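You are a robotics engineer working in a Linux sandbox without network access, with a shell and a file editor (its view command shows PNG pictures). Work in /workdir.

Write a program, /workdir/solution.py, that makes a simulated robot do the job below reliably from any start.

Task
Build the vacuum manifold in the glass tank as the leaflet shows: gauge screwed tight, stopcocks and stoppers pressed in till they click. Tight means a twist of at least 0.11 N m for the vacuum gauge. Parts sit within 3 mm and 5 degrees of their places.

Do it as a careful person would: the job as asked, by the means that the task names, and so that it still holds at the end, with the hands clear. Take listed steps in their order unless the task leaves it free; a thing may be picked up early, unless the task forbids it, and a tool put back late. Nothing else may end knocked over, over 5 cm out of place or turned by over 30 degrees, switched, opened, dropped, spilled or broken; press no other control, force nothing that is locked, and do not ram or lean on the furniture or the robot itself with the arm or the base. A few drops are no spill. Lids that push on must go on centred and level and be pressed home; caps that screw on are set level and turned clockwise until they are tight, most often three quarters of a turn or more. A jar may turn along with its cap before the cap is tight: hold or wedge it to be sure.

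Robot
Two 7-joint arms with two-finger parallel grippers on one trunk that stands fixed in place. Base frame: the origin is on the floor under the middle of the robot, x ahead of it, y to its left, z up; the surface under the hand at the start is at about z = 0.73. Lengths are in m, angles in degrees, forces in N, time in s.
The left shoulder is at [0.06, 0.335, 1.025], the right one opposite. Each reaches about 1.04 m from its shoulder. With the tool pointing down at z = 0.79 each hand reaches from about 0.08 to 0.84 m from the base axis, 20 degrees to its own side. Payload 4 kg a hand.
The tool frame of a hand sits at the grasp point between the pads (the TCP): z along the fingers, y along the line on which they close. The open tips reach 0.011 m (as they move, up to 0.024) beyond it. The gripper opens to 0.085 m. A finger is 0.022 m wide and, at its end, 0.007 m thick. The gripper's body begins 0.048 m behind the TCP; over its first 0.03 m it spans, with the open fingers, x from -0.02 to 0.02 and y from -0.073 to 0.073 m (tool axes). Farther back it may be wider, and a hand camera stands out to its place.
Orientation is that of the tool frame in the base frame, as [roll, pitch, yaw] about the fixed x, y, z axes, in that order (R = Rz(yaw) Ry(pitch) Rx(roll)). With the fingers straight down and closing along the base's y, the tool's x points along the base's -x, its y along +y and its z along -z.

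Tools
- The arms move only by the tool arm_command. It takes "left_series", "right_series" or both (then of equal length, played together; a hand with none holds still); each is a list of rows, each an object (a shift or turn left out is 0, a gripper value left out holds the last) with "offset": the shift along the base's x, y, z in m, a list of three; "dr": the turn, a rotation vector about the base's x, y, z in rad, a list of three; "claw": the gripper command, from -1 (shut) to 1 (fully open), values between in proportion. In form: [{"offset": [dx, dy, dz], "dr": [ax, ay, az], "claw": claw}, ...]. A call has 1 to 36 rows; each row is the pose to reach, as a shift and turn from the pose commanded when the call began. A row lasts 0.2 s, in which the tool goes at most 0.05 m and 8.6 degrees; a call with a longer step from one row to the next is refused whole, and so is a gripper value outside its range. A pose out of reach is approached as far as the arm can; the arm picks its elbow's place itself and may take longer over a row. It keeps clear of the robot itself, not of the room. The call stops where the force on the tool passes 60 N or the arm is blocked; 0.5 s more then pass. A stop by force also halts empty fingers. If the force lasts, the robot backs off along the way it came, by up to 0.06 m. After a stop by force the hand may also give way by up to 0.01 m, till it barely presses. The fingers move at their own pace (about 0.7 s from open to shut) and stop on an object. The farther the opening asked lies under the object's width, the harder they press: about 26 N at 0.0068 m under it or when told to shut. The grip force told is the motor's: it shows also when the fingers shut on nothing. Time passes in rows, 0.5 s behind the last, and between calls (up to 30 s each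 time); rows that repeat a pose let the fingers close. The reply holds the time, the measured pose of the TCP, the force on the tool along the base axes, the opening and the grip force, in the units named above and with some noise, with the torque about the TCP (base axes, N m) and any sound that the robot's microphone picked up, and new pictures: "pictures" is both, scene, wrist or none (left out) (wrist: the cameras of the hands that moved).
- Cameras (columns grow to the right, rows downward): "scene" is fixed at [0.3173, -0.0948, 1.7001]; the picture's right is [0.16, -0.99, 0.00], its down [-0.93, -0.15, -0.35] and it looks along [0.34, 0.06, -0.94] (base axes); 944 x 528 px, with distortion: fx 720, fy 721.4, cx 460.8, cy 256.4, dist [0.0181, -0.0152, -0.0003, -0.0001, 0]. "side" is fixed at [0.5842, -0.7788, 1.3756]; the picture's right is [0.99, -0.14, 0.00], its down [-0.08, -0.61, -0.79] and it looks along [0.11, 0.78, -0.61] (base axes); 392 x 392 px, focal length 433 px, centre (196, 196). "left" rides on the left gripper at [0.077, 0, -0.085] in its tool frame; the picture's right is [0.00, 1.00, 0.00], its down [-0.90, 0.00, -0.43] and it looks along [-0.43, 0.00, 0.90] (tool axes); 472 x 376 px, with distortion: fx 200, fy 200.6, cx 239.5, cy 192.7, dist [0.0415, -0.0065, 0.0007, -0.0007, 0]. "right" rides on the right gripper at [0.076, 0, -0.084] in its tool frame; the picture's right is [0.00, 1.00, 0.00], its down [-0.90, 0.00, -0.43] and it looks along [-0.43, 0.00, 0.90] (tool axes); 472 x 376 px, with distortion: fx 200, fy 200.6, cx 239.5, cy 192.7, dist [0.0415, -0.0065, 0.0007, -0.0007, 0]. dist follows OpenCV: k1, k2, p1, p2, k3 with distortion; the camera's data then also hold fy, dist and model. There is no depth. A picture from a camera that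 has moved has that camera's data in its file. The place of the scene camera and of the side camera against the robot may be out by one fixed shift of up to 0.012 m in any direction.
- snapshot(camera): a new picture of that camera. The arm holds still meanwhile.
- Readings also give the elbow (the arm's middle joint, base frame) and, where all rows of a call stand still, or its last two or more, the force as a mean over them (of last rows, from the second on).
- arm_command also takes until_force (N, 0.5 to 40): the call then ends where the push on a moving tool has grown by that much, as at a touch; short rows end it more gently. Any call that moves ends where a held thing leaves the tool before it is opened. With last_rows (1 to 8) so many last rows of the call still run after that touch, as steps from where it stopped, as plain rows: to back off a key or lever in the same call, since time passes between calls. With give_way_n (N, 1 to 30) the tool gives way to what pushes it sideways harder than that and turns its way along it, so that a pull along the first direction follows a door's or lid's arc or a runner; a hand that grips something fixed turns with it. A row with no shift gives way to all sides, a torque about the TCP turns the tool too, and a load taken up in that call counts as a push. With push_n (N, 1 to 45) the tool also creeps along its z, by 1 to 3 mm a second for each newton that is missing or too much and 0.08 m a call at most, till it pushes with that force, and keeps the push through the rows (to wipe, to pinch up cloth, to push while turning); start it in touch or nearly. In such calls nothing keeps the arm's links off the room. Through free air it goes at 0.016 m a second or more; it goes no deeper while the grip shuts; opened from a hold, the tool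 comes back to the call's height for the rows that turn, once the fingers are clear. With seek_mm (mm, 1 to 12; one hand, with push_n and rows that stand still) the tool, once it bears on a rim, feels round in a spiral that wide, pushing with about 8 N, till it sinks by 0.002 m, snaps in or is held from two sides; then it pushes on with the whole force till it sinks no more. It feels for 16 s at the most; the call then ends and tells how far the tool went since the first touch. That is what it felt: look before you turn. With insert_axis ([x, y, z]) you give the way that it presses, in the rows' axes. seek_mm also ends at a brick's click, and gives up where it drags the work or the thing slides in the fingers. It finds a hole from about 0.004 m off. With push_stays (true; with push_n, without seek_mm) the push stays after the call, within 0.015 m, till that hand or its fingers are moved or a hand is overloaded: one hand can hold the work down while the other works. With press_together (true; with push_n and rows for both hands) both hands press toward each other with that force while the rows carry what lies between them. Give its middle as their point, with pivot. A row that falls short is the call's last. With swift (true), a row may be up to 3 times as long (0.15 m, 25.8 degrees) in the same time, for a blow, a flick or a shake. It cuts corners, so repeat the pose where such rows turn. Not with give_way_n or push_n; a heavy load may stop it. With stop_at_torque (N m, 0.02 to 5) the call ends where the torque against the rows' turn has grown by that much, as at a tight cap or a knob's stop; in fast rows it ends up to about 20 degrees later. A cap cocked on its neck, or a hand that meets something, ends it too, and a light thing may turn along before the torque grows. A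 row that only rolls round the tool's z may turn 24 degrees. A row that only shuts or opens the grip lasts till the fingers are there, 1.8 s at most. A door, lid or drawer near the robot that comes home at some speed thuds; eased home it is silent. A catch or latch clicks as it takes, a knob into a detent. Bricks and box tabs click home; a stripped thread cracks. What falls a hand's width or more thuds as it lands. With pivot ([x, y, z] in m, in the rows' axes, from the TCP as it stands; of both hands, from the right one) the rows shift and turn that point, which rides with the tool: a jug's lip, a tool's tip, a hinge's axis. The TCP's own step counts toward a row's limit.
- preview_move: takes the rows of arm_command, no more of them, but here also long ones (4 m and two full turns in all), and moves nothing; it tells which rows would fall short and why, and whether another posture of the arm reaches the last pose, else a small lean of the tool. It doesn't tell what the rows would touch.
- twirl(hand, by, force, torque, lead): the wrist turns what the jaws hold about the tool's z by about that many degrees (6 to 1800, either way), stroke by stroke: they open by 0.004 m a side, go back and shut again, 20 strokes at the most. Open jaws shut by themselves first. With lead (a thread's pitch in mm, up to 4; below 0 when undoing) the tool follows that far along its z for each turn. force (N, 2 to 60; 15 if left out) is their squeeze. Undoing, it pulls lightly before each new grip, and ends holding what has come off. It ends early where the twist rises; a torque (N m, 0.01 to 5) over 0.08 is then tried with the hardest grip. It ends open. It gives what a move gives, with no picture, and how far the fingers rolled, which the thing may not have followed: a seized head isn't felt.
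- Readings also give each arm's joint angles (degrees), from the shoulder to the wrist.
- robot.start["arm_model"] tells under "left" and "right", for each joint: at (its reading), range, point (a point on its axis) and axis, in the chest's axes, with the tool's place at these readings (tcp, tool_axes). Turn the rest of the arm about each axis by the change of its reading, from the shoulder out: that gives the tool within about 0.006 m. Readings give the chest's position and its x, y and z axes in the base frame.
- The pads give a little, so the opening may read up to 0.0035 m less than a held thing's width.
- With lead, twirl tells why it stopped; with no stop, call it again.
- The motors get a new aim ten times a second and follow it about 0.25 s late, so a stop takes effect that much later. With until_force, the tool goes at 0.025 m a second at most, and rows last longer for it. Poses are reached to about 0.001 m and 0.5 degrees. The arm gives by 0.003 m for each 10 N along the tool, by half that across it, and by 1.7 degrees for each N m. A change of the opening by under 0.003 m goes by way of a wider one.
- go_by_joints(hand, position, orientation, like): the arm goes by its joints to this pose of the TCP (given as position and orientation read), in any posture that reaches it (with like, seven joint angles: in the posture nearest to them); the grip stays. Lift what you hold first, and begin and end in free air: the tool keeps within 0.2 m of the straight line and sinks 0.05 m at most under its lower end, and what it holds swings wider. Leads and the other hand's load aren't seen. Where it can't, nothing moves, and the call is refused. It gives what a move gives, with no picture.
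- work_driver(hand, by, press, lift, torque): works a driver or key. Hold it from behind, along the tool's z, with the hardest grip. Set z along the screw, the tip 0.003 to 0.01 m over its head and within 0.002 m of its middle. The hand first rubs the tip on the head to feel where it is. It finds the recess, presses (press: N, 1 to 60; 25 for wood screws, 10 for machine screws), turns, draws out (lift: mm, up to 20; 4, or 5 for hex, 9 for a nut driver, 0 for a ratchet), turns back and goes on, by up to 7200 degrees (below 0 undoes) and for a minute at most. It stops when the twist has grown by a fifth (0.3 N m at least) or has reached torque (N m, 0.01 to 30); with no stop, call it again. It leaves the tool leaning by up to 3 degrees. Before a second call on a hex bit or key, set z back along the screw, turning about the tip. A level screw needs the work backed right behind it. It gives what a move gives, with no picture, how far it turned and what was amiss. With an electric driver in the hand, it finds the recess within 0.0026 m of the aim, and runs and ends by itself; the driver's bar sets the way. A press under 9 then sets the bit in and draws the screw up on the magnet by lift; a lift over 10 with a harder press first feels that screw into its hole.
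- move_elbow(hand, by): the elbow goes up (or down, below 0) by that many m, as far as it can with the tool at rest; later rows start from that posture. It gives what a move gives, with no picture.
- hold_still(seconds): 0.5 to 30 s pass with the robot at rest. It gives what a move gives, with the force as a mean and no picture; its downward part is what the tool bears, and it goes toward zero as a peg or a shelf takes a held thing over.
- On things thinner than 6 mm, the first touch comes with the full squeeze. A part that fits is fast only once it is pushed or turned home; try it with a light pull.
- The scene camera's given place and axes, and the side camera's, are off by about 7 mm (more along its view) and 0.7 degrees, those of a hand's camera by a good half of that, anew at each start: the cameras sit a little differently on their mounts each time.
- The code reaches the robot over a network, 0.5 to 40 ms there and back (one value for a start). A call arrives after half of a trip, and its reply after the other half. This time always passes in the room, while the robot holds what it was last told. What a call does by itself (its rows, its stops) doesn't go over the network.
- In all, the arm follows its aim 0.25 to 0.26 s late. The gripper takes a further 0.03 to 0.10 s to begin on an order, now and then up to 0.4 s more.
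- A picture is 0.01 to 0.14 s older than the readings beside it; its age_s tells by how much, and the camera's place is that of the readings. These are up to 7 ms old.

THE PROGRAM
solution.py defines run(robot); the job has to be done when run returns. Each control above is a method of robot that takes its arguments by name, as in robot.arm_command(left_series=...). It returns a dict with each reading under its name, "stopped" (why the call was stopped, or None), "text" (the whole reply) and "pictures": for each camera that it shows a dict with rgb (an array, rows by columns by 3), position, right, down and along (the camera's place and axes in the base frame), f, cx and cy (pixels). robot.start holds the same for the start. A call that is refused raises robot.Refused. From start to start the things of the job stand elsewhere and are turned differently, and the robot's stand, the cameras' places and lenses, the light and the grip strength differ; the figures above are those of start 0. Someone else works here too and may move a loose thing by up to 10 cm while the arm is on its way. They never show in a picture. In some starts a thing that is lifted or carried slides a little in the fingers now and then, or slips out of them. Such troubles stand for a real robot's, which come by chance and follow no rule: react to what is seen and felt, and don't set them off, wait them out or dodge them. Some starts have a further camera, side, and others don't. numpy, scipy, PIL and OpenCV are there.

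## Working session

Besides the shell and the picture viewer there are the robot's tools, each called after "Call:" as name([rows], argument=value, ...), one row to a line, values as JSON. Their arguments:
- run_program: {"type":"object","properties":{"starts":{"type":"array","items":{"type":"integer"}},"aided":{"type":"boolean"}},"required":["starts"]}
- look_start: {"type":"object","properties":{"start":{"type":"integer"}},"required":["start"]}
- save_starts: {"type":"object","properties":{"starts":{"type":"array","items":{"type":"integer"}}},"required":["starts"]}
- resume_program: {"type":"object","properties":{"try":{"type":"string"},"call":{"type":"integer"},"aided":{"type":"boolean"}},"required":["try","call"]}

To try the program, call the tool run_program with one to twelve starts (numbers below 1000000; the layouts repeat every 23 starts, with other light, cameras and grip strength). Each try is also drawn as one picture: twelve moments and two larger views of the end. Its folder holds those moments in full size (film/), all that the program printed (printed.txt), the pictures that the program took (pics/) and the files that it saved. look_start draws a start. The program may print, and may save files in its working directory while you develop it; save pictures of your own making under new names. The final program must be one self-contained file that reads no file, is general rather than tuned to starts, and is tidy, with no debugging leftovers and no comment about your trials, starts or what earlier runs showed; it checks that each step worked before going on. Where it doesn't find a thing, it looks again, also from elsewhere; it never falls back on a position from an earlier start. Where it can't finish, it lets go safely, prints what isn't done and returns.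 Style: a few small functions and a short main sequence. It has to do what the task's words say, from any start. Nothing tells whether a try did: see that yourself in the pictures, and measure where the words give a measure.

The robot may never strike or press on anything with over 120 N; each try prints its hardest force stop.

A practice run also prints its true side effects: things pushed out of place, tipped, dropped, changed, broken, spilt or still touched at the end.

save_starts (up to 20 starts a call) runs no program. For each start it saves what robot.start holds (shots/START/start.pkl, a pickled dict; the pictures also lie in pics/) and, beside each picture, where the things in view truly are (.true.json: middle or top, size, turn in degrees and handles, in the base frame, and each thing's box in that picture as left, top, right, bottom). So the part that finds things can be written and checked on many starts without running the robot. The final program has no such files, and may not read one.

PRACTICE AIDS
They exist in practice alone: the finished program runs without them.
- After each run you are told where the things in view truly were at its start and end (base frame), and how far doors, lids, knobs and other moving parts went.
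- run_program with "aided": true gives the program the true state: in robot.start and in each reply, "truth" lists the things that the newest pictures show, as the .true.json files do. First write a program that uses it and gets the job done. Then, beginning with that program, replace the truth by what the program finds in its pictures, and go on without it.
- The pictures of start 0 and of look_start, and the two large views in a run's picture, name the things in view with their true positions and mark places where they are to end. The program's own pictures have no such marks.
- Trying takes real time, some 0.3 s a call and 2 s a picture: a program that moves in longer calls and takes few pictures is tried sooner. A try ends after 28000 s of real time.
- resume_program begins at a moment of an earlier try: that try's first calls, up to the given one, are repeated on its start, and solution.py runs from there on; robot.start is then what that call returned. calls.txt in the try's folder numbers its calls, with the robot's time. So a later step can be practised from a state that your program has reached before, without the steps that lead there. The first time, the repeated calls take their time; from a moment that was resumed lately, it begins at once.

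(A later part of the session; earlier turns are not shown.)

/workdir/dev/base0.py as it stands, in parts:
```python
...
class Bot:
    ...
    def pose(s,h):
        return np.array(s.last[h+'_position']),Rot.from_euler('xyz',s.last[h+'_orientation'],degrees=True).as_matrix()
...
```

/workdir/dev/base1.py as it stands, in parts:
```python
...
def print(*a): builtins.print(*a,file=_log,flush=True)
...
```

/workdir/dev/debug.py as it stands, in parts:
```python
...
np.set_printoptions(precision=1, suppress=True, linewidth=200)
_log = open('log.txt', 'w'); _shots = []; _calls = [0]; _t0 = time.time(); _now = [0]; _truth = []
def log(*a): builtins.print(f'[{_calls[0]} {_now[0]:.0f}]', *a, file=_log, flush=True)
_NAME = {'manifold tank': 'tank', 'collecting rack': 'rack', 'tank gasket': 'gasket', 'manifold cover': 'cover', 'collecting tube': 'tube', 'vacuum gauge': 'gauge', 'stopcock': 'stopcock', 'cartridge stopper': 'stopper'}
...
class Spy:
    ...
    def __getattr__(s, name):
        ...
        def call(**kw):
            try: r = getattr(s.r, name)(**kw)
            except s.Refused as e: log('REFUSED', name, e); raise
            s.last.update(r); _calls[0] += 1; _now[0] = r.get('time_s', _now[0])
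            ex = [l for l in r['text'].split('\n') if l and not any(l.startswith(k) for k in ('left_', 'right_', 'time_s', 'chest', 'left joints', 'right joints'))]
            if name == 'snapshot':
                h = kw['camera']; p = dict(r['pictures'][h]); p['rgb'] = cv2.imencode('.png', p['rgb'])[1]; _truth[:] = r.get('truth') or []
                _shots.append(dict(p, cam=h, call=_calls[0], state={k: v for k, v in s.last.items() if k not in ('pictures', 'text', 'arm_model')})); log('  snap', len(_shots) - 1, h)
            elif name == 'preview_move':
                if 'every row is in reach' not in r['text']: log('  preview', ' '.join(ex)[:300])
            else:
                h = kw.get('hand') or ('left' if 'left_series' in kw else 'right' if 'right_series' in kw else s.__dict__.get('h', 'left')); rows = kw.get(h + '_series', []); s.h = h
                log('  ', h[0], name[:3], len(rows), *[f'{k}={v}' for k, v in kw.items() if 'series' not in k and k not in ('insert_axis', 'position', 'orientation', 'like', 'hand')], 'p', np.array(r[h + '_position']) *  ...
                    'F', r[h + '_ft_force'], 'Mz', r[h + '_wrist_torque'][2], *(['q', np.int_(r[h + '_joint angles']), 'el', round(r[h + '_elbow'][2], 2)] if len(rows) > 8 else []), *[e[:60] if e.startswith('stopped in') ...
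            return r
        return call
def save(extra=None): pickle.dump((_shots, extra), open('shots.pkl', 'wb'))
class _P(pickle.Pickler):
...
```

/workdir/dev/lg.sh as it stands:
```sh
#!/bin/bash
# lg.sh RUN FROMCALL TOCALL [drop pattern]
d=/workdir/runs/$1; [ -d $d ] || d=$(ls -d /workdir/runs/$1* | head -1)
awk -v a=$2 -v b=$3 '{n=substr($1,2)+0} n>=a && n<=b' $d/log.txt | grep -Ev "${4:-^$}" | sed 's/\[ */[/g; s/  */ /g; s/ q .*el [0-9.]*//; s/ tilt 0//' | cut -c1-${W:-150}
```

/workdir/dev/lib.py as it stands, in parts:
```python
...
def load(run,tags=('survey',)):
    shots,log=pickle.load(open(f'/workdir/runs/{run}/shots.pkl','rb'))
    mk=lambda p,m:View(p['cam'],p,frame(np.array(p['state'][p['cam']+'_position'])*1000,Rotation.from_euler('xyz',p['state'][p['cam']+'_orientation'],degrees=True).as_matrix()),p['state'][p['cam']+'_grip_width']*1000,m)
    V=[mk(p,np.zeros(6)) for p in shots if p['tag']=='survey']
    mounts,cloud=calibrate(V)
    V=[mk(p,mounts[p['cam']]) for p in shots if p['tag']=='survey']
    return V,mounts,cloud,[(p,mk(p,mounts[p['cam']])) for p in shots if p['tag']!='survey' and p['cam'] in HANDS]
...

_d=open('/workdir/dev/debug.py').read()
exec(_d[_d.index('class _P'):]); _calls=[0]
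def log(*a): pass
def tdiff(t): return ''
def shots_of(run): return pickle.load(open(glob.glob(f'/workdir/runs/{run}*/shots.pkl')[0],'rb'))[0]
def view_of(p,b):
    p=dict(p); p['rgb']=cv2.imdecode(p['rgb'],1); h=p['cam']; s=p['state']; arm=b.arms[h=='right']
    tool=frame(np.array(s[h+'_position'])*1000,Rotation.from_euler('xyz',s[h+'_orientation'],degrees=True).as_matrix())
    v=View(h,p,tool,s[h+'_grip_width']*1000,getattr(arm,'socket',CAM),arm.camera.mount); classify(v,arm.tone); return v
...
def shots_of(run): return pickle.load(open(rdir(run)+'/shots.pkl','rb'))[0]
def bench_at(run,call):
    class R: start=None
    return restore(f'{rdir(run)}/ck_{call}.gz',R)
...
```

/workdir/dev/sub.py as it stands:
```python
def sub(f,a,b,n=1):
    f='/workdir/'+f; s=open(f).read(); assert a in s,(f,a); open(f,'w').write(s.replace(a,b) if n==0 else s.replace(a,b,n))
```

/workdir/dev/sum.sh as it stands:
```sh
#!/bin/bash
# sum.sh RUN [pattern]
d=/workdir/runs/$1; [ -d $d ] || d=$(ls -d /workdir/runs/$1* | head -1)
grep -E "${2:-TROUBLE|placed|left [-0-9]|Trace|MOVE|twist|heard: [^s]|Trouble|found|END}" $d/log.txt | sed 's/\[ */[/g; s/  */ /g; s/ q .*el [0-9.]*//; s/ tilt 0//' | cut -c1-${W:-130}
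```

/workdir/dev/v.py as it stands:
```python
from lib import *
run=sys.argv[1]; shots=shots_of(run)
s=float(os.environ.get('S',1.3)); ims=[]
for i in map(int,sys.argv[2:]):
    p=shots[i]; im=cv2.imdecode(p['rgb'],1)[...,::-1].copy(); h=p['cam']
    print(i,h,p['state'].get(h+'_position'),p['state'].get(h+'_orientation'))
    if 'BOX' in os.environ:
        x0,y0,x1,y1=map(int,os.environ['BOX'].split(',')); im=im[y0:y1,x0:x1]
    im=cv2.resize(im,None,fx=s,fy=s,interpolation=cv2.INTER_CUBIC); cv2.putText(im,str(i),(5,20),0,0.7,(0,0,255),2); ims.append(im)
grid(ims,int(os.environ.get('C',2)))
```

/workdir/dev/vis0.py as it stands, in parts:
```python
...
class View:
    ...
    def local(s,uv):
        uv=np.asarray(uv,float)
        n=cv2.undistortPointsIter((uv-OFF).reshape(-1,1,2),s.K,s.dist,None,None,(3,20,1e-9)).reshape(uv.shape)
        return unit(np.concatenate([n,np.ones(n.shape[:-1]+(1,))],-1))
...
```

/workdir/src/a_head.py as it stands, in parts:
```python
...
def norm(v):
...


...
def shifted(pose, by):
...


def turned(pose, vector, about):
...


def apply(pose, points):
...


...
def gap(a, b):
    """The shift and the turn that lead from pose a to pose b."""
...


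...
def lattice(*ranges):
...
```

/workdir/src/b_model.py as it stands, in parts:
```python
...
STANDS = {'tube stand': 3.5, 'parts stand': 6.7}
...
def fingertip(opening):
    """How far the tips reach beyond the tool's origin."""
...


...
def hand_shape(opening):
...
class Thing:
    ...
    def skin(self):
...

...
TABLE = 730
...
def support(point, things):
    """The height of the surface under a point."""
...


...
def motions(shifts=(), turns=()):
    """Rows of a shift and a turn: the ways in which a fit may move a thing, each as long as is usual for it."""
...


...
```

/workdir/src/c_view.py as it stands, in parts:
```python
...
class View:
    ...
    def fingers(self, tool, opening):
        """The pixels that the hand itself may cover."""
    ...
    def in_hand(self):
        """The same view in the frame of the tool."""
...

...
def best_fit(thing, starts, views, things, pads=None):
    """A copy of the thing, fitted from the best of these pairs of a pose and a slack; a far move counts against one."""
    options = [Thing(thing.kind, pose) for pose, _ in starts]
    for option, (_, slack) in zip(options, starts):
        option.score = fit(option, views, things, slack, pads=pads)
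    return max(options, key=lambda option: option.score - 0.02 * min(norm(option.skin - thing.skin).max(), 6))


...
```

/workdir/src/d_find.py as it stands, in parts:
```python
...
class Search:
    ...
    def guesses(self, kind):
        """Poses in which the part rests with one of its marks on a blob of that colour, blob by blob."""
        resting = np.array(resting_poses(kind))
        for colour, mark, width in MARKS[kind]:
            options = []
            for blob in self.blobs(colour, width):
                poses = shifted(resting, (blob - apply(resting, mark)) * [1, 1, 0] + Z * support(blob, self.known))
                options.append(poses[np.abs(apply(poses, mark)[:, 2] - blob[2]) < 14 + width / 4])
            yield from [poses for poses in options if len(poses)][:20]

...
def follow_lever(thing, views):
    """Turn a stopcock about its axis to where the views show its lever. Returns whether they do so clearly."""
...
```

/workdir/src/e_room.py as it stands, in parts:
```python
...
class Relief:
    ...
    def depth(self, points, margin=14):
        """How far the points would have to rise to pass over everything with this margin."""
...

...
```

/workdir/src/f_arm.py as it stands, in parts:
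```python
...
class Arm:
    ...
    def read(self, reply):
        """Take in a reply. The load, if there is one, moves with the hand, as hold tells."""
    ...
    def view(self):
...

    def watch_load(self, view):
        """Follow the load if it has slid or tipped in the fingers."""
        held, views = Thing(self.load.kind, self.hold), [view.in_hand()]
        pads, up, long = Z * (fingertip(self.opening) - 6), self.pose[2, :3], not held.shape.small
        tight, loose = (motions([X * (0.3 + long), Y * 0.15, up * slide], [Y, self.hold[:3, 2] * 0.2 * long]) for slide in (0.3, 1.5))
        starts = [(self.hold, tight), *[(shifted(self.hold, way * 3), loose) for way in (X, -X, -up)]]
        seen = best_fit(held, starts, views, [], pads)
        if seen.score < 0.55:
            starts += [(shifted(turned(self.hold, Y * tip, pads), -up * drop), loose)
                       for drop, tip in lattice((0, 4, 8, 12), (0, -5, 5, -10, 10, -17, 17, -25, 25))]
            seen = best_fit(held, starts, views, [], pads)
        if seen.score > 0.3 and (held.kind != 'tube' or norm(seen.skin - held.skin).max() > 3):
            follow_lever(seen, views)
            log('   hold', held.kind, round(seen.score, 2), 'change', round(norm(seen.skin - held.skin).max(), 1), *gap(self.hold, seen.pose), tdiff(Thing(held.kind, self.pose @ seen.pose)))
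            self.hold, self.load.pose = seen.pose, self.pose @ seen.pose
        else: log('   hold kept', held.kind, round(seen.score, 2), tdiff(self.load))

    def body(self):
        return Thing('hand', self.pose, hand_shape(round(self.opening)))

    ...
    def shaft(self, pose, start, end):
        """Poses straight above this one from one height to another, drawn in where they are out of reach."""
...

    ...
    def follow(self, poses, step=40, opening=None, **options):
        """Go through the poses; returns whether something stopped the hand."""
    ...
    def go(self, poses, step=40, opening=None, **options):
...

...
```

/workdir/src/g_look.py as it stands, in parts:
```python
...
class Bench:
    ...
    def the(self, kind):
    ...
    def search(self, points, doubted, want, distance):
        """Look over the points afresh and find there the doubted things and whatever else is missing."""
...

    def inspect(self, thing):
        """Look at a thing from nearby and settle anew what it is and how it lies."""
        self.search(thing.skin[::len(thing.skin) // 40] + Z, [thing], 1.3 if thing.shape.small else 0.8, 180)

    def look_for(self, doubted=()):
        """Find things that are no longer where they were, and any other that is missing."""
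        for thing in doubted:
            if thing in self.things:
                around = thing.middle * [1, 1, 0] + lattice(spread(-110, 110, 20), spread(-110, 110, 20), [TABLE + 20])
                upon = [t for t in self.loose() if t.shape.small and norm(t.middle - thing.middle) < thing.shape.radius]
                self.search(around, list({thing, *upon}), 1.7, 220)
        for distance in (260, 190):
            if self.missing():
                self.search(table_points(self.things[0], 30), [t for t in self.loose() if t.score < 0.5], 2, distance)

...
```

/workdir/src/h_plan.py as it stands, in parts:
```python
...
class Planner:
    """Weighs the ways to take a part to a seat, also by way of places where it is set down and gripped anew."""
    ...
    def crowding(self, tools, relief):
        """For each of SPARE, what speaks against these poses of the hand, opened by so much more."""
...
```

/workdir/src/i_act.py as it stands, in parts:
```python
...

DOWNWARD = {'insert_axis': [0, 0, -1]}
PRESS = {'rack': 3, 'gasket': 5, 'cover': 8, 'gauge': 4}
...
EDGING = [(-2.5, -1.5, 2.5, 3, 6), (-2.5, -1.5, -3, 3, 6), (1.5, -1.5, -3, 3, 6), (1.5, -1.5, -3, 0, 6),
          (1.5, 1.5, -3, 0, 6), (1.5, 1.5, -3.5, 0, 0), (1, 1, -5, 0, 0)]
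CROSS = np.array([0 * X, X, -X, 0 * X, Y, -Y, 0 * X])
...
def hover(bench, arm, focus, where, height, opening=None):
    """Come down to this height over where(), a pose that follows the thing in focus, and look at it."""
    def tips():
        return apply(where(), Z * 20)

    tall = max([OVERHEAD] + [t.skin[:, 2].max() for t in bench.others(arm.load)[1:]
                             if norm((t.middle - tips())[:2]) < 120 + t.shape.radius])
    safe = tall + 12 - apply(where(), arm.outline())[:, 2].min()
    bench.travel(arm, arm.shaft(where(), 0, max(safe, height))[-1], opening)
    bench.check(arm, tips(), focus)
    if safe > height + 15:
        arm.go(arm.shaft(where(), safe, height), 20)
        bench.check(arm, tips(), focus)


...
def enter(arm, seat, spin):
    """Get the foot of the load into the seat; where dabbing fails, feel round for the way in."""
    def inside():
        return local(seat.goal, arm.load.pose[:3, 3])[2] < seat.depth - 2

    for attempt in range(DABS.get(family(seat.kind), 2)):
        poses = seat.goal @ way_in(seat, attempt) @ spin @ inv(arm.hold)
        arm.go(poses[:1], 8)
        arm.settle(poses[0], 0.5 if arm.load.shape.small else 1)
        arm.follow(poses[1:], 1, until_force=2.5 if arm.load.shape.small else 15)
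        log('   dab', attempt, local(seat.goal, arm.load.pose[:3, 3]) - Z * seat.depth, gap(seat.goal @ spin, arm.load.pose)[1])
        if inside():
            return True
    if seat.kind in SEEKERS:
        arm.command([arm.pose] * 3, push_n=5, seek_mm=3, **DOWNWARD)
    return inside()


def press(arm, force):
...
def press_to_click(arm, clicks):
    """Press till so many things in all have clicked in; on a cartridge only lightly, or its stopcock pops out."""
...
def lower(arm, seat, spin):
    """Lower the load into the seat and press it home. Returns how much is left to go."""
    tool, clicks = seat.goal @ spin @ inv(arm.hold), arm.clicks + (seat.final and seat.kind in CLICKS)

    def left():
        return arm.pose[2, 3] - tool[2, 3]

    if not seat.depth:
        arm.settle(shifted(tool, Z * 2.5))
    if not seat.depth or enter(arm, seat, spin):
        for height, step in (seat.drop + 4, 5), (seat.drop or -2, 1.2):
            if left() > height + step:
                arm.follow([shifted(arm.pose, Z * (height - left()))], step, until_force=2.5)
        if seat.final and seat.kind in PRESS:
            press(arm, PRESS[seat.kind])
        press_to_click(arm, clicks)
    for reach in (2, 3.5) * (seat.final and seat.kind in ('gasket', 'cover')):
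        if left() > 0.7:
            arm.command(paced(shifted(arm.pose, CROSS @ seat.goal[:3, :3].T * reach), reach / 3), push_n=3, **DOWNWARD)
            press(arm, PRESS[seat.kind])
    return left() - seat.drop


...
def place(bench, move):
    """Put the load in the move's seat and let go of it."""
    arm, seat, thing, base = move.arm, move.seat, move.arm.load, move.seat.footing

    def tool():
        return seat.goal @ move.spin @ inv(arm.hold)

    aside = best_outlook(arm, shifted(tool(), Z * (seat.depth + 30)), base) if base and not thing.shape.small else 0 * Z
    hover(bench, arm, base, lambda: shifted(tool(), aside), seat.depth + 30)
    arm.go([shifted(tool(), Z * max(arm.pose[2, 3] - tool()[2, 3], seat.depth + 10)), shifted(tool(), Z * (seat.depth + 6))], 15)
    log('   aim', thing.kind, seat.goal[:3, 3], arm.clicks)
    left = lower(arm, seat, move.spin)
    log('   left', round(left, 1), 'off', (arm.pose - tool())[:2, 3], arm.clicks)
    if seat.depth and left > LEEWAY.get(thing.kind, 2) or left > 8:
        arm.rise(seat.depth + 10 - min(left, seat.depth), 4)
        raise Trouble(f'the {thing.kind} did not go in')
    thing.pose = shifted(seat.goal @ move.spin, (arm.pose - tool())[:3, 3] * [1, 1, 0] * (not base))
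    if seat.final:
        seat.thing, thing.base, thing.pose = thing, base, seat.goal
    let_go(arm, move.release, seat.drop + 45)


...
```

```bash
cd /workdir; python3 - <<'E'
import sys; sys.path.insert(0,'dev')
from sub import sub
s=open('src/f_arm.py').read()
a=s.index('    def watch_load'); b=s.index('    def body')
s=s[:a]+'''    def watch_load(self, view):
        """Follow the load if it has slid or tipped in the fingers."""
        held, views = Thing(self.load.kind, self.hold), [view.in_hand()]
        pads, up, long = Z * (fingertip(self.opening) - 6), self.pose[2, :3], not held.shape.small
        tight, loose = (motions([X * (0.3 + long), Y * 0.15, up * slide], [Y, self.hold[:3, 2] * 0.2 * long]) for slide in (0.3, 1.5))
        seen = kept = best_fit(held, [(self.hold, tight)], views, [], pads)
        if kept.score < 0.5:
            slid = best_fit(held, [(shifted(turned(self.hold, Y * tip, pads), -up * drop), loose) for drop, tip in
                                   lattice((0, 3, 6, 9, 12), (0, -5, 5, -10, 10, -17, 17, -25, 25))], views, [], pads)
            seen = slid if slid.score > max(kept.score + 0.2, 0.5) else kept
        log('   hold', held.kind, round(kept.score, 2), *(['slid', round(slid.score, 2), round(norm(slid.skin - held.skin).max(), 1), 'TAKEN' * (seen is slid)] if kept.score < 0.5 else []), 'change', *gap(self.hold, seen.pose), 'was', tdiff(self.load), 'is', tdiff(Thing(held.kind, self.pose @ seen.pose)))
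        if seen.score > 0.35 and (seen is not kept or held.kind not in ('tube', 'rack')):
            follow_lever(seen, views)
            self.hold, self.load.pose = seen.pose, self.pose @ seen.pose

'''+s[b:]
open('src/f_arm.py','w').write(s)
sub('src/c_view.py',"""    return max(options, key=lambda option: option.score - 0.02 * min(norm(option.skin - thing.skin).max(), 6))""",
"""        option.score -= np.interp(norm(option.skin - thing.skin).max(), (1.5, 6, 40), (0, 0.08, 0.25))
    return max(options, key=lambda option: option.score)""")
sub('src/d_find.py',"""                poses = shifted(resting, (blob - apply(resting, mark)) * [1, 1, 0] + Z * support(blob, self.known))""",
"""                floor = TABLE if kind == 'tube' else support(blob, self.known)
                poses = shifted(resting, (blob - apply(resting, mark)) * [1, 1, 0] + Z * floor)""")
sub('src/g_look.py','''    def inspect(self, thing):
        """Look at a thing from nearby and settle anew what it is and how it lies."""
        self.search(thing.skin[::len(thing.skin) // 40] + Z, [thing], 1.3 if thing.shape.small else 0.8, 180)
''','''    def inspect(self, thing):
        """Look at a thing from nearby and settle anew what it is and how it lies."""
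        self.search(thing.skin[::len(thing.skin) // 40] + Z, [thing], 1.3 if thing.shape.small else 0.8, 180)

    def company(self, thing):
        """The thing and all that may have moved with it: the stand that it is in, and the parts on or near either."""
        stands = [t for t in self.things if t.kind in STANDS and support(thing.middle + Z * 100, [t]) > TABLE]
        return list({thing, *stands, *[t for t in self.loose() for large in (thing, *stands)
                                       if t.shape.small and norm(t.middle - large.middle) < large.shape.radius]})
''')
sub('src/g_look.py','''                upon = [t for t in self.loose() if t.shape.small and norm(t.middle - thing.middle) < thing.shape.radius]
                self.search(around, list({thing, *upon}), 1.7, 220)''','''                self.search(around, self.company(thing), 1.7, 220)''')
# guards
sub('src/i_act.py',"        arm.go(arm.shaft(where(), safe, height), 20)\n","        arm.go(arm.shaft(where(), safe, height), 20, **(WARY if arm.load else {}))\n")
sub('src/i_act.py',"DOWNWARD = {'insert_axis': [0, 0, -1]}","DOWNWARD, WARY = {'insert_axis': [0, 0, -1]}, {'until_force': 7}")
sub('src/i_act.py',"        arm.go(poses[:1], 8)\n","        arm.go(poses[:1], 8, **({} if attempt else WARY))\n")
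sub('src/i_act.py',"shifted(tool(), Z * (seat.depth + 6))], 15)","shifted(tool(), Z * (seat.depth + 6))], 15, **WARY)")
sub('src/i_act.py','''        for height, step in (seat.drop + 4, 5), (seat.drop or -2, 1.2):
            if left() > height + step:
                arm.follow([shifted(arm.pose, Z * (height - left()))], step, until_force=2.5)
        if seat.final and seat.kind in PRESS:
            press(arm, PRESS[seat.kind])
        press_to_click(arm, clicks)
''','''        line = shifted(arm.pose, -Z * left()) if arm.load.shape.small else tool
        for _ in range(5):
            before = left()
            for height, step in (seat.drop + 4, 5), (seat.drop or -2, 1.2):
                if left() > height + step:
                    arm.follow([shifted(line, Z * height)], step, until_force=2.5 if arm.load.shape.small else 4)
            if seat.final and seat.kind in PRESS:
                press(arm, PRESS[seat.kind])
            if left() < seat.drop + 2 or left() > before - 2:
                break
        press_to_click(arm, clicks)
''')
sub('src/i_act.py',"(1, 1, -5, 0, 0)]","(0.5, 0.5, -5, 0, 0)]")
sub('dev/debug.py',"_shots.append(dict(p, cam=h,","_shots.append(dict(p, held=[(a.load.kind, a.hold) for a in _arms if a.hand == h and a.load][-1:], cam=h,")
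sub('dev/debug.py',"_truth = []\n","_truth = []; _arms = []\n")
sub('dev/debug.py',"def save(extra=None)","_pic = Arm.picture\ndef _picture(a): _arms[:] = [a]; return _pic(a)\nArm.picture = _picture\ndef save(extra=None)")
E
grep -n "exec(_d" dev/lib.py; bash dev/build.sh m2
```

```text
58:exec(_d[_d.index('class _P'):]); _calls=[0]
1929 solution.py
```

Call:
run_program(starts=[1,3,8,9,12,16], aided=true)

```text
start 1: the program ran to its end; ended at 2553 s after 1237 calls; force stops 0; side effects: none; picture: runs/033_start1/film.png
truly, at the start (base frame, m): manifold tank middle [0.686, 0.151, 0.778], turned -92.0 degrees; collecting rack middle [0.574, 0.334, 0.77], turned -95.0 degrees; tank gasket middle [0.569, 0.095, 0.735], turned -90.0 degrees; manifold cover middle [0.545, -0.13, 0.739], turned -81.0 degrees; collecting tube middle [0.726, 0.409, 0.771], turned -86.0 degrees; orange cartridge middle [0.488, 0.406, 0.765], turned 49.0 degrees; collecting tube middle [0.728, 0.373, 0.771], turned -86.0 degrees; green cartridge middle [0.661, 0.404, 0.765], turned -149.0 degrees; collecting tube middle [0.731, 0.337, 0.771], turned -86.0 degrees; purple cartridge middle [0.502, 0.256, 0.765], turned -135.0 degrees; collecting tube middle [0.733, 0.301, 0.771], turned -86.0 degrees; yellow cartridge middle [0.507, 0.354, 0.765], turned -130.0 degrees; vacuum gauge middle [0.871, -0.145, 0.75], turned 31.0 degrees; stopcock middle [0.803, 0.15, 0.746], turned -99.0 degrees; cartridge stopper middle [0.562, 0.079, 0.739], turned 23.0 degrees; stopcock middle [0.665, -0.002, 0.746], turned -18.0 degrees
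truly, at the end (base frame, m): manifold tank middle [0.683, 0.149, 0.778], turned -93.0 degrees; collecting rack middle [0.683, 0.15, 0.782], turned -94.0 degrees; tank gasket middle [0.683, 0.15, 0.825], turned 87.0 degrees; manifold cover middle [0.546, -0.132, 0.739], turned -80.0 degrees; collecting tube middle [0.678, 0.077, 0.783], turned 89.0 degrees; orange cartridge middle [0.488, 0.406, 0.765], turned 49.0 degrees; collecting tube middle [0.689, 0.223, 0.783], turned 85.0 degrees; green cartridge middle [0.661, 0.404, 0.765], turned -149.0 degrees; collecting tube middle [0.687, 0.19, 0.783], turned -49.0 degrees; purple cartridge middle [0.502, 0.256, 0.765], turned -135.0 degrees; collecting tube middle [0.68, 0.11, 0.783], turned 84.0 degrees; yellow cartridge middle [0.507, 0.354, 0.765], turned -130.0 degrees; vacuum gauge middle [0.871, -0.145, 0.75], turned 31.0 degrees; stopcock middle [0.687, -0.044, 0.753], turned -104.0 degrees; cartridge stopper middle [0.562, 0.079, 0.739], turned 23.0 degrees; stopcock middle [0.665, -0.002, 0.746], turned -18.0 degrees
Not finished: the cover did not go in. Not done: cover, gauge, stopcock, stopcock, stopcock, stopcock, orange, green, purple, yellow, stopper, stopper, stopper, stopper
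real 3120

start 3: the program ran to its end; ended at 1118 s after 760 calls; force stops 0; side effects: none; picture: runs/033_start3/film.png
truly, at the start (base frame, m): manifold tank middle [0.662, 0.069, 0.778], turned -52.0 degrees; collecting rack middle [0.403, 0.112, 0.77], turned 82.0 degrees; tank gasket middle [0.566, -0.011, 0.735], turned -39.0 degrees; manifold cover middle [0.718, -0.194, 0.739], turned -45.0 degrees; collecting tube middle [0.462, 0.245, 0.771], turned -46.0 degrees; orange cartridge middle [0.529, 0.337, 0.765], turned 175.0 degrees; collecting tube middle [0.487, 0.219, 0.771], turned -46.0 degrees; green cartridge middle [0.46, 0.326, 0.765], turned -144.0 degrees; collecting tube middle [0.512, 0.193, 0.771], turned -46.0 degrees; purple cartridge middle [0.595, 0.39, 0.765], turned 104.0 degrees; collecting tube middle [0.537, 0.167, 0.771], turned -46.0 degrees; yellow cartridge middle [0.669, 0.19, 0.765], turned 122.0 degrees; vacuum gauge middle [0.816, -0.183, 0.75], turned -136.0 degrees; stopcock middle [0.855, 0.02, 0.746], turned -153.0 degrees; cartridge stopper middle [0.542, -0.14, 0.739], turned 7.0 degrees; stopcock middle [0.51, -0.087, 0.746], turned -155.0 degrees
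truly, at the end (base frame, m): manifold tank middle [0.662, 0.068, 0.778], turned -52.0 degrees; collecting rack middle [0.662, 0.068, 0.782], turned -52.0 degrees; tank gasket middle [0.662, 0.068, 0.825], turned -52.0 degrees; manifold cover middle [0.662, 0.068, 0.835], turned -51.0 degrees; collecting tube middle [0.637, 0.1, 0.783], turned -97.0 degrees; orange cartridge middle [0.616, 0.125, 0.893], turned -72.0 degrees; collecting tube middle [0.686, 0.037, 0.783], turned 142.0 degrees; green cartridge middle [0.637, 0.099, 0.893], turned -136.0 degrees; collecting tube middle [0.617, 0.127, 0.783], turned -52.0 degrees; purple cartridge middle [0.687, 0.037, 0.893], turned 51.0 degrees; collecting tube middle [0.708, 0.011, 0.783], turned 16.0 degrees; yellow cartridge middle [0.708, 0.011, 0.893], turned -171.0 degrees; vacuum gauge middle [0.662, 0.068, 0.856], turned -97.0 degrees; stopcock middle [0.705, 0.009, 0.852], turned -45.0 degrees; cartridge stopper middle [0.616, 0.125, 0.931], turned 166.0 degrees; stopcock middle [0.614, 0.124, 0.852], turned -59.0 degrees
real 1099

start 8: the program ran to its end; ended at 1885 s after 1268 calls; force stops 1, the hardest at 60 N; side effects: vm gasket on the floor; vm cock0 on the floor; vm stopper0 on the floor; vm cock1 on the floor; vm stopper1 on the floor; vm cock2 on the floor; picture: runs/033_start8/film.png
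truly, at the start (base frame, m): manifold tank middle [0.646, 0.044, 0.778], turned -89.0 degrees; collecting rack middle [0.527, 0.328, 0.77], turned 3.0 degrees; tank gasket middle [0.533, 0.026, 0.735], turned -87.0 degrees; manifold cover middle [0.508, -0.268, 0.739], turned 80.0 degrees; collecting tube middle [0.661, 0.299, 0.771], turned -91.0 degrees; orange cartridge middle [0.58, 0.23, 0.765], turned 157.0 degrees; collecting tube middle [0.66, 0.263, 0.771], turned -91.0 degrees; green cartridge middle [0.585, 0.273, 0.765], turned 85.0 degrees; collecting tube middle [0.66, 0.227, 0.771], turned -91.0 degrees; purple cartridge middle [0.877, 0.322, 0.765], turned 168.0 degrees; collecting tube middle [0.66, 0.191, 0.771], turned -91.0 degrees; yellow cartridge middle [0.71, 0.358, 0.765], turned -109.0 degrees; vacuum gauge middle [0.704, -0.164, 0.75], turned -70.0 degrees; stopcock middle [0.453, 0.078, 0.746], turned 34.0 degrees; cartridge stopper middle [0.471, -0.006, 0.739], turned 68.0 degrees; stopcock middle [0.454, -0.098, 0.746], turned -57.0 degrees
truly, at the end (base frame, m): manifold tank middle [0.824, 0.343, 0.778], turned -56.0 degrees; collecting rack middle [0.822, 0.342, 0.782], turned -56.0 degrees; tank gasket middle [0.382, 0.898, 0.005], turned 76.0 degrees; manifold cover middle [0.452, -0.269, 0.739], turned 123.0 degrees; collecting tube middle [0.799, 0.375, 0.783], turned 11.0 degrees; orange cartridge middle [0.562, 0.274, 0.739], turned -146.0 degrees; collecting tube middle [0.845, 0.308, 0.783], turned -77.0 degrees; green cartridge middle [0.589, 0.304, 0.739], turned -27.0 degrees; collecting tube middle [0.863, 0.282, 0.783], turned 102.0 degrees; purple cartridge middle [0.958, 0.334, 0.739], turned 88.0 degrees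; collecting tube middle [0.782, 0.403, 0.783], turned -54.0 degrees; yellow cartridge middle [0.714, 0.356, 0.009], turned -17.0 degrees; vacuum gauge middle [0.704, -0.164, 0.75], turned -70.0 degrees; stopcock middle [0.204, 0.142, 0.006], turned 75.0 degrees; cartridge stopper middle [-0.356, -0.418, 0.009], turned 14.0 degrees; stopcock middle [0.599, -0.732, 0.006], turned -156.0 degrees
Not finished: no gasket was found. Not done: gasket, cover, gauge, stopcock, stopcock, stopcock, stopcock, orange, green, purple, yellow, stopper, stopper, stopper, stopper
real 2079

start 9: the program ran to its end; ended at 1058 s after 731 calls; force stops 0; side effects: none; picture: runs/033_start9/film.png
truly, at the start (base frame, m): manifold tank middle [0.662, 0.028, 0.778], turned 70.0 degrees; collecting rack middle [0.486, 0.251, 0.77], turned -81.0 degrees; tank gasket middle [0.532, 0.043, 0.735], turned -90.0 degrees; manifold cover middle [0.52, -0.195, 0.739], turned -90.0 degrees; collecting tube middle [0.652, 0.306, 0.771], turned -90.0 degrees; orange cartridge middle [0.866, 0.324, 0.765], turned 76.0 degrees; collecting tube middle [0.652, 0.27, 0.771], turned -90.0 degrees; green cartridge middle [0.759, 0.199, 0.765], turned 73.0 degrees; collecting tube middle [0.652, 0.234, 0.771], turned -90.0 degrees; purple cartridge middle [0.577, 0.314, 0.765], turned -161.0 degrees; collecting tube middle [0.652, 0.198, 0.771], turned -90.0 degrees; yellow cartridge middle [0.758, 0.285, 0.765], turned -47.0 degrees; vacuum gauge middle [0.448, -0.059, 0.75], turned 85.0 degrees; stopcock middle [0.592, -0.126, 0.746], turned 52.0 degrees; cartridge stopper middle [0.533, 0.07, 0.739], turned 159.0 degrees; stopcock middle [0.46, -0.159, 0.746], turned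 -49.0 degrees
truly, at the end (base frame, m): manifold tank middle [0.662, 0.027, 0.778], turned 70.0 degrees; collecting rack middle [0.664, 0.026, 0.782], turned -110.0 degrees; tank gasket middle [0.662, 0.027, 0.825], turned -110.0 degrees; manifold cover middle [0.662, 0.027, 0.835], turned -111.0 degrees; collecting tube middle [0.678, 0.064, 0.783], turned -76.0 degrees; orange cartridge middle [0.635, -0.041, 0.893], turned 33.0 degrees; collecting tube middle [0.65, -0.011, 0.783], turned 10.0 degrees; green cartridge middle [0.647, -0.01, 0.893], turned -8.0 degrees; collecting tube middle [0.639, -0.042, 0.783], turned -110.0 degrees; purple cartridge middle [0.676, 0.065, 0.893], turned 148.0 degrees; collecting tube middle [0.69, 0.095, 0.783], turned -111.0 degrees; yellow cartridge middle [0.688, 0.095, 0.893], turned -143.0 degrees; vacuum gauge middle [0.662, 0.027, 0.856], turned 69.0 degrees; stopcock middle [0.678, 0.063, 0.852], turned 65.0 degrees; cartridge stopper middle [0.647, -0.01, 0.931], turned -177.0 degrees; stopcock middle [0.65, -0.011, 0.852], turned 68.0 degrees
real 1026

start 12: the program ran to its end; ended at 1574 s after 1106 calls; force stops 0; side effects: none; picture: runs/033_start12/film.png
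truly, at the start (base frame, m): manifold tank middle [0.633, 0.034, 0.778], turned 85.0 degrees; collecting rack middle [0.522, 0.273, 0.77], turned 91.0 degrees; tank gasket middle [0.52, 0.027, 0.735], turned -90.0 degrees; manifold cover middle [0.524, -0.256, 0.739], turned -59.0 degrees; collecting tube middle [0.652, 0.306, 0.771], turned -90.0 degrees; orange cartridge middle [0.588, 0.233, 0.765], turned 91.0 degrees; collecting tube middle [0.652, 0.27, 0.771], turned -90.0 degrees; green cartridge middle [0.835, 0.284, 0.765], turned 32.0 degrees; collecting tube middle [0.652, 0.234, 0.771], turned -90.0 degrees; purple cartridge middle [0.454, 0.278, 0.765], turned -41.0 degrees; collecting tube middle [0.652, 0.198, 0.771], turned -90.0 degrees; yellow cartridge middle [0.738, 0.148, 0.765], turned 12.0 degrees; vacuum gauge middle [0.841, -0.235, 0.75], turned -1.0 degrees; stopcock middle [0.728, -0.086, 0.746], turned -135.0 degrees; cartridge stopper middle [0.454, -0.043, 0.739], turned 119.0 degrees; stopcock middle [0.461, 0.027, 0.746], turned -167.0 degrees
truly, at the end (base frame, m): manifold tank middle [0.632, 0.034, 0.778], turned 84.0 degrees; collecting rack middle [0.633, 0.036, 0.782], turned 84.0 degrees; tank gasket middle [0.633, 0.034, 0.825], turned -96.0 degrees; manifold cover middle [0.632, 0.034, 0.835], turned -96.0 degrees; collecting tube middle [0.637, 0.076, 0.783], turned -20.0 degrees; orange cartridge middle [0.625, -0.038, 0.893], turned -154.0 degrees; collecting tube middle [0.629, -0.003, 0.783], turned -77.0 degrees; green cartridge middle [0.628, -0.006, 0.893], turned -50.0 degrees; collecting tube middle [0.64, 0.108, 0.783], turned -93.0 degrees; purple cartridge middle [0.637, 0.074, 0.893], turned -103.0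 degrees; collecting tube middle [0.625, -0.037, 0.783], turned -96.0 degrees; yellow cartridge middle [0.64, 0.107, 0.893], turned 96.0 degrees; vacuum gauge middle [0.632, 0.034, 0.856], turned -53.0 degrees; stopcock middle [0.643, 0.106, 0.852], turned 80.0 degrees; cartridge stopper middle [0.628, -0.006, 0.931], turned -156.0 degrees; stopcock middle [0.627, -0.039, 0.852], turned 83.0 degrees
Not finished: the fingers met something on their way to the stopper. Not done: stopper, stopper
real 1601

start 16: the program ran to its end; ended at 2309 s after 1209 calls; force stops 0; side effects: none; picture: runs/033_start16/film.png
truly, at the start (base frame, m): manifold tank middle [0.661, 0.062, 0.778], turned -85.0 degrees; collecting rack middle [0.524, 0.287, 0.77], turned 81.0 degrees; tank gasket middle [0.538, 0.076, 0.735], turned -82.0 degrees; manifold cover middle [0.504, -0.154, 0.739], turned -95.0 degrees; collecting tube middle [0.637, 0.337, 0.771], turned -95.0 degrees; orange cartridge middle [0.757, 0.11, 0.765], turned 37.0 degrees; collecting tube middle [0.634, 0.301, 0.771], turned -95.0 degrees; green cartridge middle [0.763, 0.356, 0.765], turned 127.0 degrees; collecting tube middle [0.631, 0.265, 0.771], turned -95.0 degrees; purple cartridge middle [0.457, 0.328, 0.765], turned -98.0 degrees; collecting tube middle [0.628, 0.229, 0.771], turned -95.0 degrees; yellow cartridge middle [0.455, 0.145, 0.765], turned -75.0 degrees; vacuum gauge middle [0.855, -0.196, 0.75], turned 177.0 degrees; stopcock middle [0.584, -0.141, 0.746], turned 138.0 degrees; cartridge stopper middle [0.46, 0.019, 0.739], turned -93.0 degrees; stopcock middle [0.46, -0.019, 0.746], turned -63.0 degrees
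truly, at the end (base frame, m): manifold tank middle [0.66, 0.043, 0.778], turned -148.0 degrees; collecting rack middle [0.658, 0.043, 0.782], turned -148.0 degrees; tank gasket middle [0.516, 0.104, 0.735], turned -96.0 degrees; manifold cover middle [0.487, -0.155, 0.739], turned -83.0 degrees; collecting tube middle [0.625, 0.02, 0.791], turned 54.0 degrees; orange cartridge middle [0.775, 0.145, 0.739], turned -17.0 degrees; collecting tube middle [0.596, 0.003, 0.783], turned 7.0 degrees; green cartridge middle [0.763, 0.356, 0.765], turned 127.0 degrees; collecting tube middle [0.693, 0.064, 0.783], turned 144.0 degrees; purple cartridge middle [0.457, 0.328, 0.765], turned -98.0 degrees; collecting tube middle [0.72, 0.083, 0.783], turned -160.0 degrees; yellow cartridge middle [0.455, 0.145, 0.765], turned -75.0 degrees; vacuum gauge middle [0.855, -0.196, 0.75], turned 177.0 degrees; stopcock middle [0.584, -0.141, 0.746], turned 138.0 degrees; cartridge stopper middle [0.46, 0.019, 0.739], turned -93.0 degrees; stopcock middle [0.46, -0.019, 0.746], turned -63.0 degrees
Not finished: the gasket did not go in. Not done: gasket, cover, gauge, stopcock, stopcock, stopcock, stopcock, orange, green, purple, yellow, stopper, stopper, stopper, stopper
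real 2558
```

```bash
cd /workdir; W=150 bash dev/sum.sh 033_start8 "TROUBLE|placed|left [-0-9]|Trace|MOVE|heard|hold |passed|REFUSED" | head -60
```

```text
[64 129] MOVE stopper [740. -21.2 739.5] 0 right 8.1 lean 8 open 39.8 39.8 to (None, array([548.9, 166.9, 730. ]), 0)
[77 146] hold stopper 0.4 slid 0.63 4.5 TAKEN change [-3.3 -0. -1.9] [0. -16.8 0. ] was T? is T?
[79 151] hold stopper 0.68 change [0.1 -0. 0. ] [0. 0. 0.] was T? is T?
[82 156] left 1.6 off [-0.3 0.7] 0
[88 181] MOVE rack [527.1 328.5 769.8] 0 left 0.9 lean 0 open 36 36 to seat
[99 197] hold rack 0.75 change [-1.3 -0. 0.1] [0. -1.3 0.1] was T[-0.2 0. 1. ] dyaw 0.4 is T[-0.7 0. 1.1] tilt 0 dyaw 0.5
[106 219] left 0.4 off [-0.2 -0.6] 0
[109 222] placed rack 0.66 True [-1.2 -0.9 0. ] [0. 0. -0.] T[0.1 0.5 0.2] dyaw 0.5
[110 222] MOVE tube [659.6 190.6 771. ] 0 left 6.5 lean 0 open 38 21 to seat
[120 238] hold tube 0.81 change [-1. -0.2 -0.1] [-0. -0.7 0. ] was T[-0. -0. 0.6] is T[-0.2 -0.6 0.5] tilt 0
[122 241] hold tube 0.82 change [-0.9 -0.1 -0.1] [-0. -0.6 0. ] was T[-0.3 -0. 0.5] tilt 1 is T[-0.4 -0.6 0.4] tilt 1
[128 250] left -1.0 off [-0.2 2.1] 0
[131 253] MOVE tube [660. 226.7 771. ] 0 left 6.9 lean 0 open 38 38 to seat
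[145 271] hold tube 0.82 change [-0.7 -0.1 -0. ] [-0. -0.6 0. ] was T[-0.2 0. 0.6] is T[-0.5 0.1 0.6] tilt 0
[147 273] hold tube 0.82 change [-0.7 -0.1 -0. ] [-0. -0.6 0. ] was T[-0.1 0.3 0.4] is T[-0.4 0.4 0.4] tilt 0
[155 284] left 7.0 off [-1.2 0.4] 0
[156 288] TROUBLE the tube did not go in
[158 289] hold tube 0.71 change [-0.9 -0.1 -0. ] [-0. -0.8 0. ] was T[0.7 0.1 0.7] is T[0.3 0.2 0.7] tilt 0
[160 291] hold tube 0.82 change [-0.9 -0.1 -0. ] [-0. -0.7 0. ] was T[0. 0.1 0.3] is T[-0.4 0.2 0.3] tilt 0
[168 302] left 7.1 off [-0.1 0.4] 0
[169 305] TROUBLE the tube did not go in
[171 306] hold tube 0.73 change [-1. -0.1 -0. ] [-0. -0.8 -0. ] was T[0.1 -0.4 0.1] is T[-0.3 -0.3 0.1] tilt 0
[173 308] hold tube 0.82 change [-0.8 -0.1 -0. ] [-0. -0.7 -0. ] was T[0.3 0.3 0.7] is T[-0.1 0.4 0.7] tilt 0
[181 319] left 7.1 off [1.1 1.7] 0
[182 322] TROUBLE the tube did not go in
[184 323] hold tube 0.72 change [-0.8 -0.1 -0. ] [-0. -0.7 0. ] was T[0.1 0.1 0.5] is T[-0.3 0.2 0.5] tilt 0
[186 325] hold tube 0.81 change [-0.9 -0.1 -0. ] [-0. -0.7 0. ] was T[0.2 -0.1 0.8] is T[-0.3 0. 0.8] tilt 0
[194 336] left 7.1 off [0.5 -0.8] 0
[195 339] TROUBLE the tube did not go in
[197 342] hold tube 0.81 change [-1.1 -0.1 -0.2] [-0. -0.7 0. ] was T[0.1 0.5 1.4] is T[0. -0.1 1.2] tilt 0
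[199 345] hold tube 0.69 change [-1.2 -0.1 -0.2] [-0. -0.8 0. ] was T[0.2 0. 0.9] is T[0.1 -0.6 0.7] tilt 0
[205 354] left -0.7 off [0. -0.6] 0
[207 357] TROUBLE the tube did not go in
[223 370] MOVE tube [660.3 226.1 771. ] 0 left 7.4 lean 0 open 38 21 to seat
[232 390] hold tube 0.61 change [-0.8 0. -0.1] [-0. -0.5 0. ] was T[-0.1 0.1 1.1] is T[-0.2 0.6 1. ] tilt 0
[234 391] hold tube 0.75 change [-1. 0. -0.1] [-0. -0.7 0. ] was T[-0.1 -0.1 1.2] is T[-0.2 0.5 1.1] tilt 0
[242 403] left -0.6 off [1. 0.9] 0
[245 406] MOVE tube [660.8 298.9 771. ] 0 left 6.7 lean 0 open 38 27 to seat
[255 422] hold tube 0.66 change [-1. -0. -0.1] [-0. -0.8 0. ] was T[-0.3 -0. 0.4] is T[0.2 -0.3 0.3] tilt 0
[257 424] hold tube 0.61 change [-1. -0. -0.1] [-0. -0.7 0. ] was T[-0.4 -0.1 0.7] is T[0. -0.3 0.6] tilt 0
[264 435] left -0.5 off [-0.6 0.6] 0
[267 438] MOVE tube [660.2 262.8 771. ] 0 left 7.3 lean 0 open 38 27 to seat
[281 454] hold tube 0.76 change [-1.2 0.1 -0.2] [0. -0.8 0. ] was T[-0.1 0.2 0.5] is T[-0.2 -0.5 0.3] tilt 0
[283 455] hold tube 0.76 change [-1.1 0.1 -0.2] [0. -0.7 -0. ] was T[-0.3 0.9 0.9] is T[-0.4 0.3 0.7] tilt 0
[290 466] left 13.2 off [-0.7 -1.2] 0
[291 469] TROUBLE the tube did not go in
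[293 470] hold tube 0.81 change [-1.3 -0.1 -0.2] [0. -0.9 0. ] was T[0.7 0.2 0.5] is T[0.4 -0.5 0.3] tilt 0
[295 472] hold tube 0.83 change [-1.3 -0.1 -0.2] [0. -0.9 -0. ] was T[0.1 0.3 0.4] tilt 1 is T[-0.2 -0.4 0.2] tilt 1
[300 481] left -0.7 off [0.8 -0.4] 0
[302 489] TROUBLE the left hand was stopped on its way
[302 489] TROUBLE the left hand was stopped on its way
[303 489] MOVE gasket [533.1 26. 735.5] 0 left 3.5 lean 0 open 71 82 to seat
[304 491] l arm 5 p [531.1 28.7 855.2] w 21.2 F [0.6, -0.5, -19.1] Mz 0.02 heard: thud stops so far: 1
[305 491] TROUBLE the gasket was not where it had been
[307 493] l arm 2 p [534.6 45.7 875.4] w 21.2 F [-1.2, 1.3, -19.3] Mz 0.01 heard: thud stops so far: 1
[322 513] TROUBLE the left hand was stopped on its way
[327 520] l arm 5 p [491.3 5.4 881.6] w 25.0 F [3.1, -1.0, -8.5] Mz 0.42 heard: thud, thud, thud, thud stops so far: 2
[333 525] l arm 9 p [658.3 342.3 896.4] w 25.3 F [-1.5, 1.1, -19.5] Mz 0.03 heard: thud stops so far: 2
[359 570] l arm 14 p [791.5 319.1 849.7] w 26.4 F [-1.2, 2.6, -6.9] Mz 0.05 stops so far: 3, the hardest at 60 N stopped in row 14 (left hand): the fo
[359 570] TROUBLE the left hand was stopped on its way
```

```bash
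cd /workdir; W=140 bash dev/lg.sh 033_start8 147 155 "snap"; echo; W=140 bash dev/lg.sh 033_start8 283 305 "snap|hold|seen"
```

```text
[147 273] hold tube 0.82 change [-0.7 -0.1 -0. ] [-0. -0.6 0. ] was T[-0.1 0.3 0.4] is T[-0.4 0.4 0.4] tilt 0
[147 273] seen * rack 0.55 was 0.77 [0.4 -0.1 0. ] -0.4 T[-0.5 -0.3 0.2] dyaw -0.1
[148 275] l arm 3 until_force=7 p [648.2 -28. 876.6] w 16.2 F [0.6, -0.7, -0.8] Mz -0.01
[148 275] aim tube [645.6 -28.7 746. ] 0
[149 276] l arm 2 until_force=7 p [646.4 -28.4 873.2] w 16.2 F [-0.5, -0.7, -0.7] Mz -0.02
[150 277] l arm 2 p [647.2 -29.7 872. ] w 16.2 F [0.3, -0.4, -0.2] Mz 0.0
[151 278] l arm 2 p [647.4 -28.3 873.5] w 16.2 F [-0.6, 0.4, 0.1] Mz 0.0
[152 280] l arm 9 until_force=2.5 p [645.7 -28.8 866.7] w 16.2 F [-0.1, -0.4, 0.1] Mz -0.02
[152 280] dab 0 [0.1 -1.5 -3.7] [-0. 0.1 0.3]
[153 282] l arm 7 until_force=2.5 p [645.9 -28.3 844.4] w 16.2 F [0.5, 1.0, 0.0] Mz -0.02 stopped in row 7 (left hand): the force on the too
[154 283] l arm 7 until_force=2.5 p [645.9 -28.3 844.4] w 16.2 F [1.1, 0.4, 0.3] Mz 0.02 stopped in row 3 (left hand): the force on the tool
[155 284] l arm 7 until_force=2.5 p [645.9 -28.3 844.4] w 16.2 F [-0.5, -0.4, 0.2] Mz -0.01 stopped in row 3 (left hand): the force on the t
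[155 284] left 7.0 off [-1.2 0.4] 0

[284 457] l arm 3 until_force=7 p [643.7 5.8 877.3] w 15.9 F [0.0, 1.1, -0.7] Mz 0.0
[284 457] aim tube [644.8 3.4 746. ] 0
[285 458] l arm 2 until_force=7 p [644.6 3.8 873.5] w 15.9 F [0.2, -0.8, 0.1] Mz 0.0
[286 461] l arm 8 until_force=2.5 p [643.4 2.9 867.4] w 15.9 F [1.5, 0.8, -0.1] Mz 0.01 stopped in row 8 (left hand): the force on the tool 
[286 461] dab 0 [0.8 -1.1 -3.3] [0.2 -0.4 -0. ]
[287 463] l arm 8 until_force=2.5 p [644.1 2.3 842.7] w 15.9 F [1.9, 0.3, -0.5] Mz 0.05 stopped in row 7 (left hand): the force on the tool 
[288 464] l arm 15 until_force=2.5 p [644.1 2.4 842.4] w 15.9 F [1.4, 0.5, -0.3] Mz 0.0 stopped in row 4 (left hand): the force on the tool 
[289 465] l arm 3 until_force=2.5 p [644.2 3. 842.1] w 15.9 F [2.6, 0.0, -1.0] Mz -0.01 stopped in row 2 (left hand): the force on the tool 
[290 466] l arm 14 until_force=2.5 p [644.3 2.8 841.9] w 15.9 F [2.0, 0.0, 0.6] Mz 0.0 stopped in row 4 (left hand): the force on the tool c
[290 466] left 13.2 off [-0.7 -1.2] 0
[291 469] l arm 11 p [643.1 3. 881.1] w 15.9 F [0.3, 1.1, -0.9] Mz 0.04
[291 469] TROUBLE the tube did not go in
[292 470] l arm 3 p [645.6 3.7 922.7] w 15.9 F [-0.3, 0.1, 0.7] Mz -0.01
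[294 472] l arm 3 until_force=7 p [644.9 4.1 898.8] w 15.9 F [-1.6, -0.3, 0.8] Mz -0.02
[296 474] l arm 3 until_force=7 p [643.5 3.4 876.4] w 15.9 F [-0.2, -0.3, 0.3] Mz 0.02
[296 474] aim tube [645.3 2.5 746. ] 0
[297 475] l arm 2 until_force=7 p [645.5 3. 873.2] w 15.9 F [-0.1, 0.6, -0.9] Mz 0.0
[298 477] l arm 8 until_force=2.5 p [645.8 2. 866.5] w 15.9 F [-0.7, -0.2, -0.2] Mz 0.01
[298 477] dab 0 [1.5 0.3 -4.2] [-0.2 0. 0.1]
[299 479] l arm 8 until_force=2.5 p [647.3 1.4 832. ] w 15.9 F [-1.1, -0.1, -0.9] Mz -0.01 stopped in row 8 (left hand): the force on the to
[300 481] l arm 6 until_force=2.5 p [646.2 2.8 828. ] w 15.9 F [-0.5, 0.1, 1.4] Mz 0.0
[300 481] left -0.7 off [0.8 -0.4] 0
[301 486] l arm 1 p [646.5 2.8 827.8] w 20.1 F [-2.7, 1.3, 2.5] Mz 0.07
[302 489] l arm 5 p [636.6 4.7 828.1] w 20.2 F [-1.5, -2.1, -7.5] Mz -0.05 stops so far: 1 stopped in row 5 (left hand): the arm was blocked
[302 489] TROUBLE the left hand was stopped on its way
[302 489] TROUBLE the left hand was stopped on its way
[302 489] CHECKPOINT 302
[303 489] MOVE gasket [533.1 26. 735.5] 0 left 3.5 lean 0 open 71 82 to seat
[304 491] l arm 5 p [531.1 28.7 855.2] w 21.2 F [0.6, -0.5, -19.1] Mz 0.02 heard: thud stops so far: 1
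[305 491] TROUBLE the gasket was not where it had been
```

```bash
cd /workdir/dev; cat > t49.py <<'E'
from lib import *
S=shots_of('033_start8'); b,seats=bench_at('033_start8',266)
i=[i for i,p in enumerate(S) if p['call']==295][0]; v=view_of(S[i],b); print(i,S[i]['state']['left_orientation'],S[i]['held'])
tank=b.the('tank'); print(local(tank.pose,v.tool[:3,3]), tank.pose[:3,:3].T@v.tool[:3,1])
t=[t for t in b.loose() if t.kind=='tube'][0]; P=Planner(b,t); tool=v.tool.copy(); tool[:3,3]=[646.2,2.8,828]
print(P.crowding(tool[None],P.then)); 
for op in (16,21,27): print(op,[P.then.depth(apply(tool,hand_shape(op).skin),m).round(1) for m in (0,2,4)])
E
python3 t49.py; grep -n "266 \|265 " ../runs/033_start8/log.txt | head -3 | cut -c1-100; S=1.6 python3 v.py 033_start8 $(python3 -c "
from lib import *
S=shots_of('033_start8'); print(*[i for i,p in enumerate(S) if p['call'] in (295,305)])")
```

```text
60 [-179.9, 0.2, -104.1] [('tube', array([[-1.  , -0.  ,  0.  ,  0.38],
       [-0.  ,  1.  , -0.  ,  0.  ],
       [-0.  , -0.  , -1.  , 82.7 ],
       [ 0.  ,  0.  ,  0.  ,  1.  ]]))]
[ 39.19  -1.53 168.8 ] [-0.25 -0.97 -0.  ]
[[1000.  1000.6 1001.6]]
16 [np.float64(15.6), np.float64(15.6), np.float64(22.6)]
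21 [np.float64(15.4), np.float64(22.4), np.float64(22.4)]
27 [np.float64(22.1), np.float64(22.1), np.float64(22.1)]
361:[265 436]    l arm 1 p [644.1  84.4 827. ] w 26.7 F [-0.3, 0.4, 0.7] Mz -0.01
362:[266 438]    l arm 5 p [643.7  84.6 871.4] w 26.7 F [0.3, -0.4, 0.6] Mz -0.02
363:[266 438] CHECKPOINT 266
60 left [0.6449, 0.0041, 0.8988] [-179.9, 0.2, -104.1]
61 left [0.5311, 0.0287, 0.8552] [179.4, -1.4, -86.5]
```

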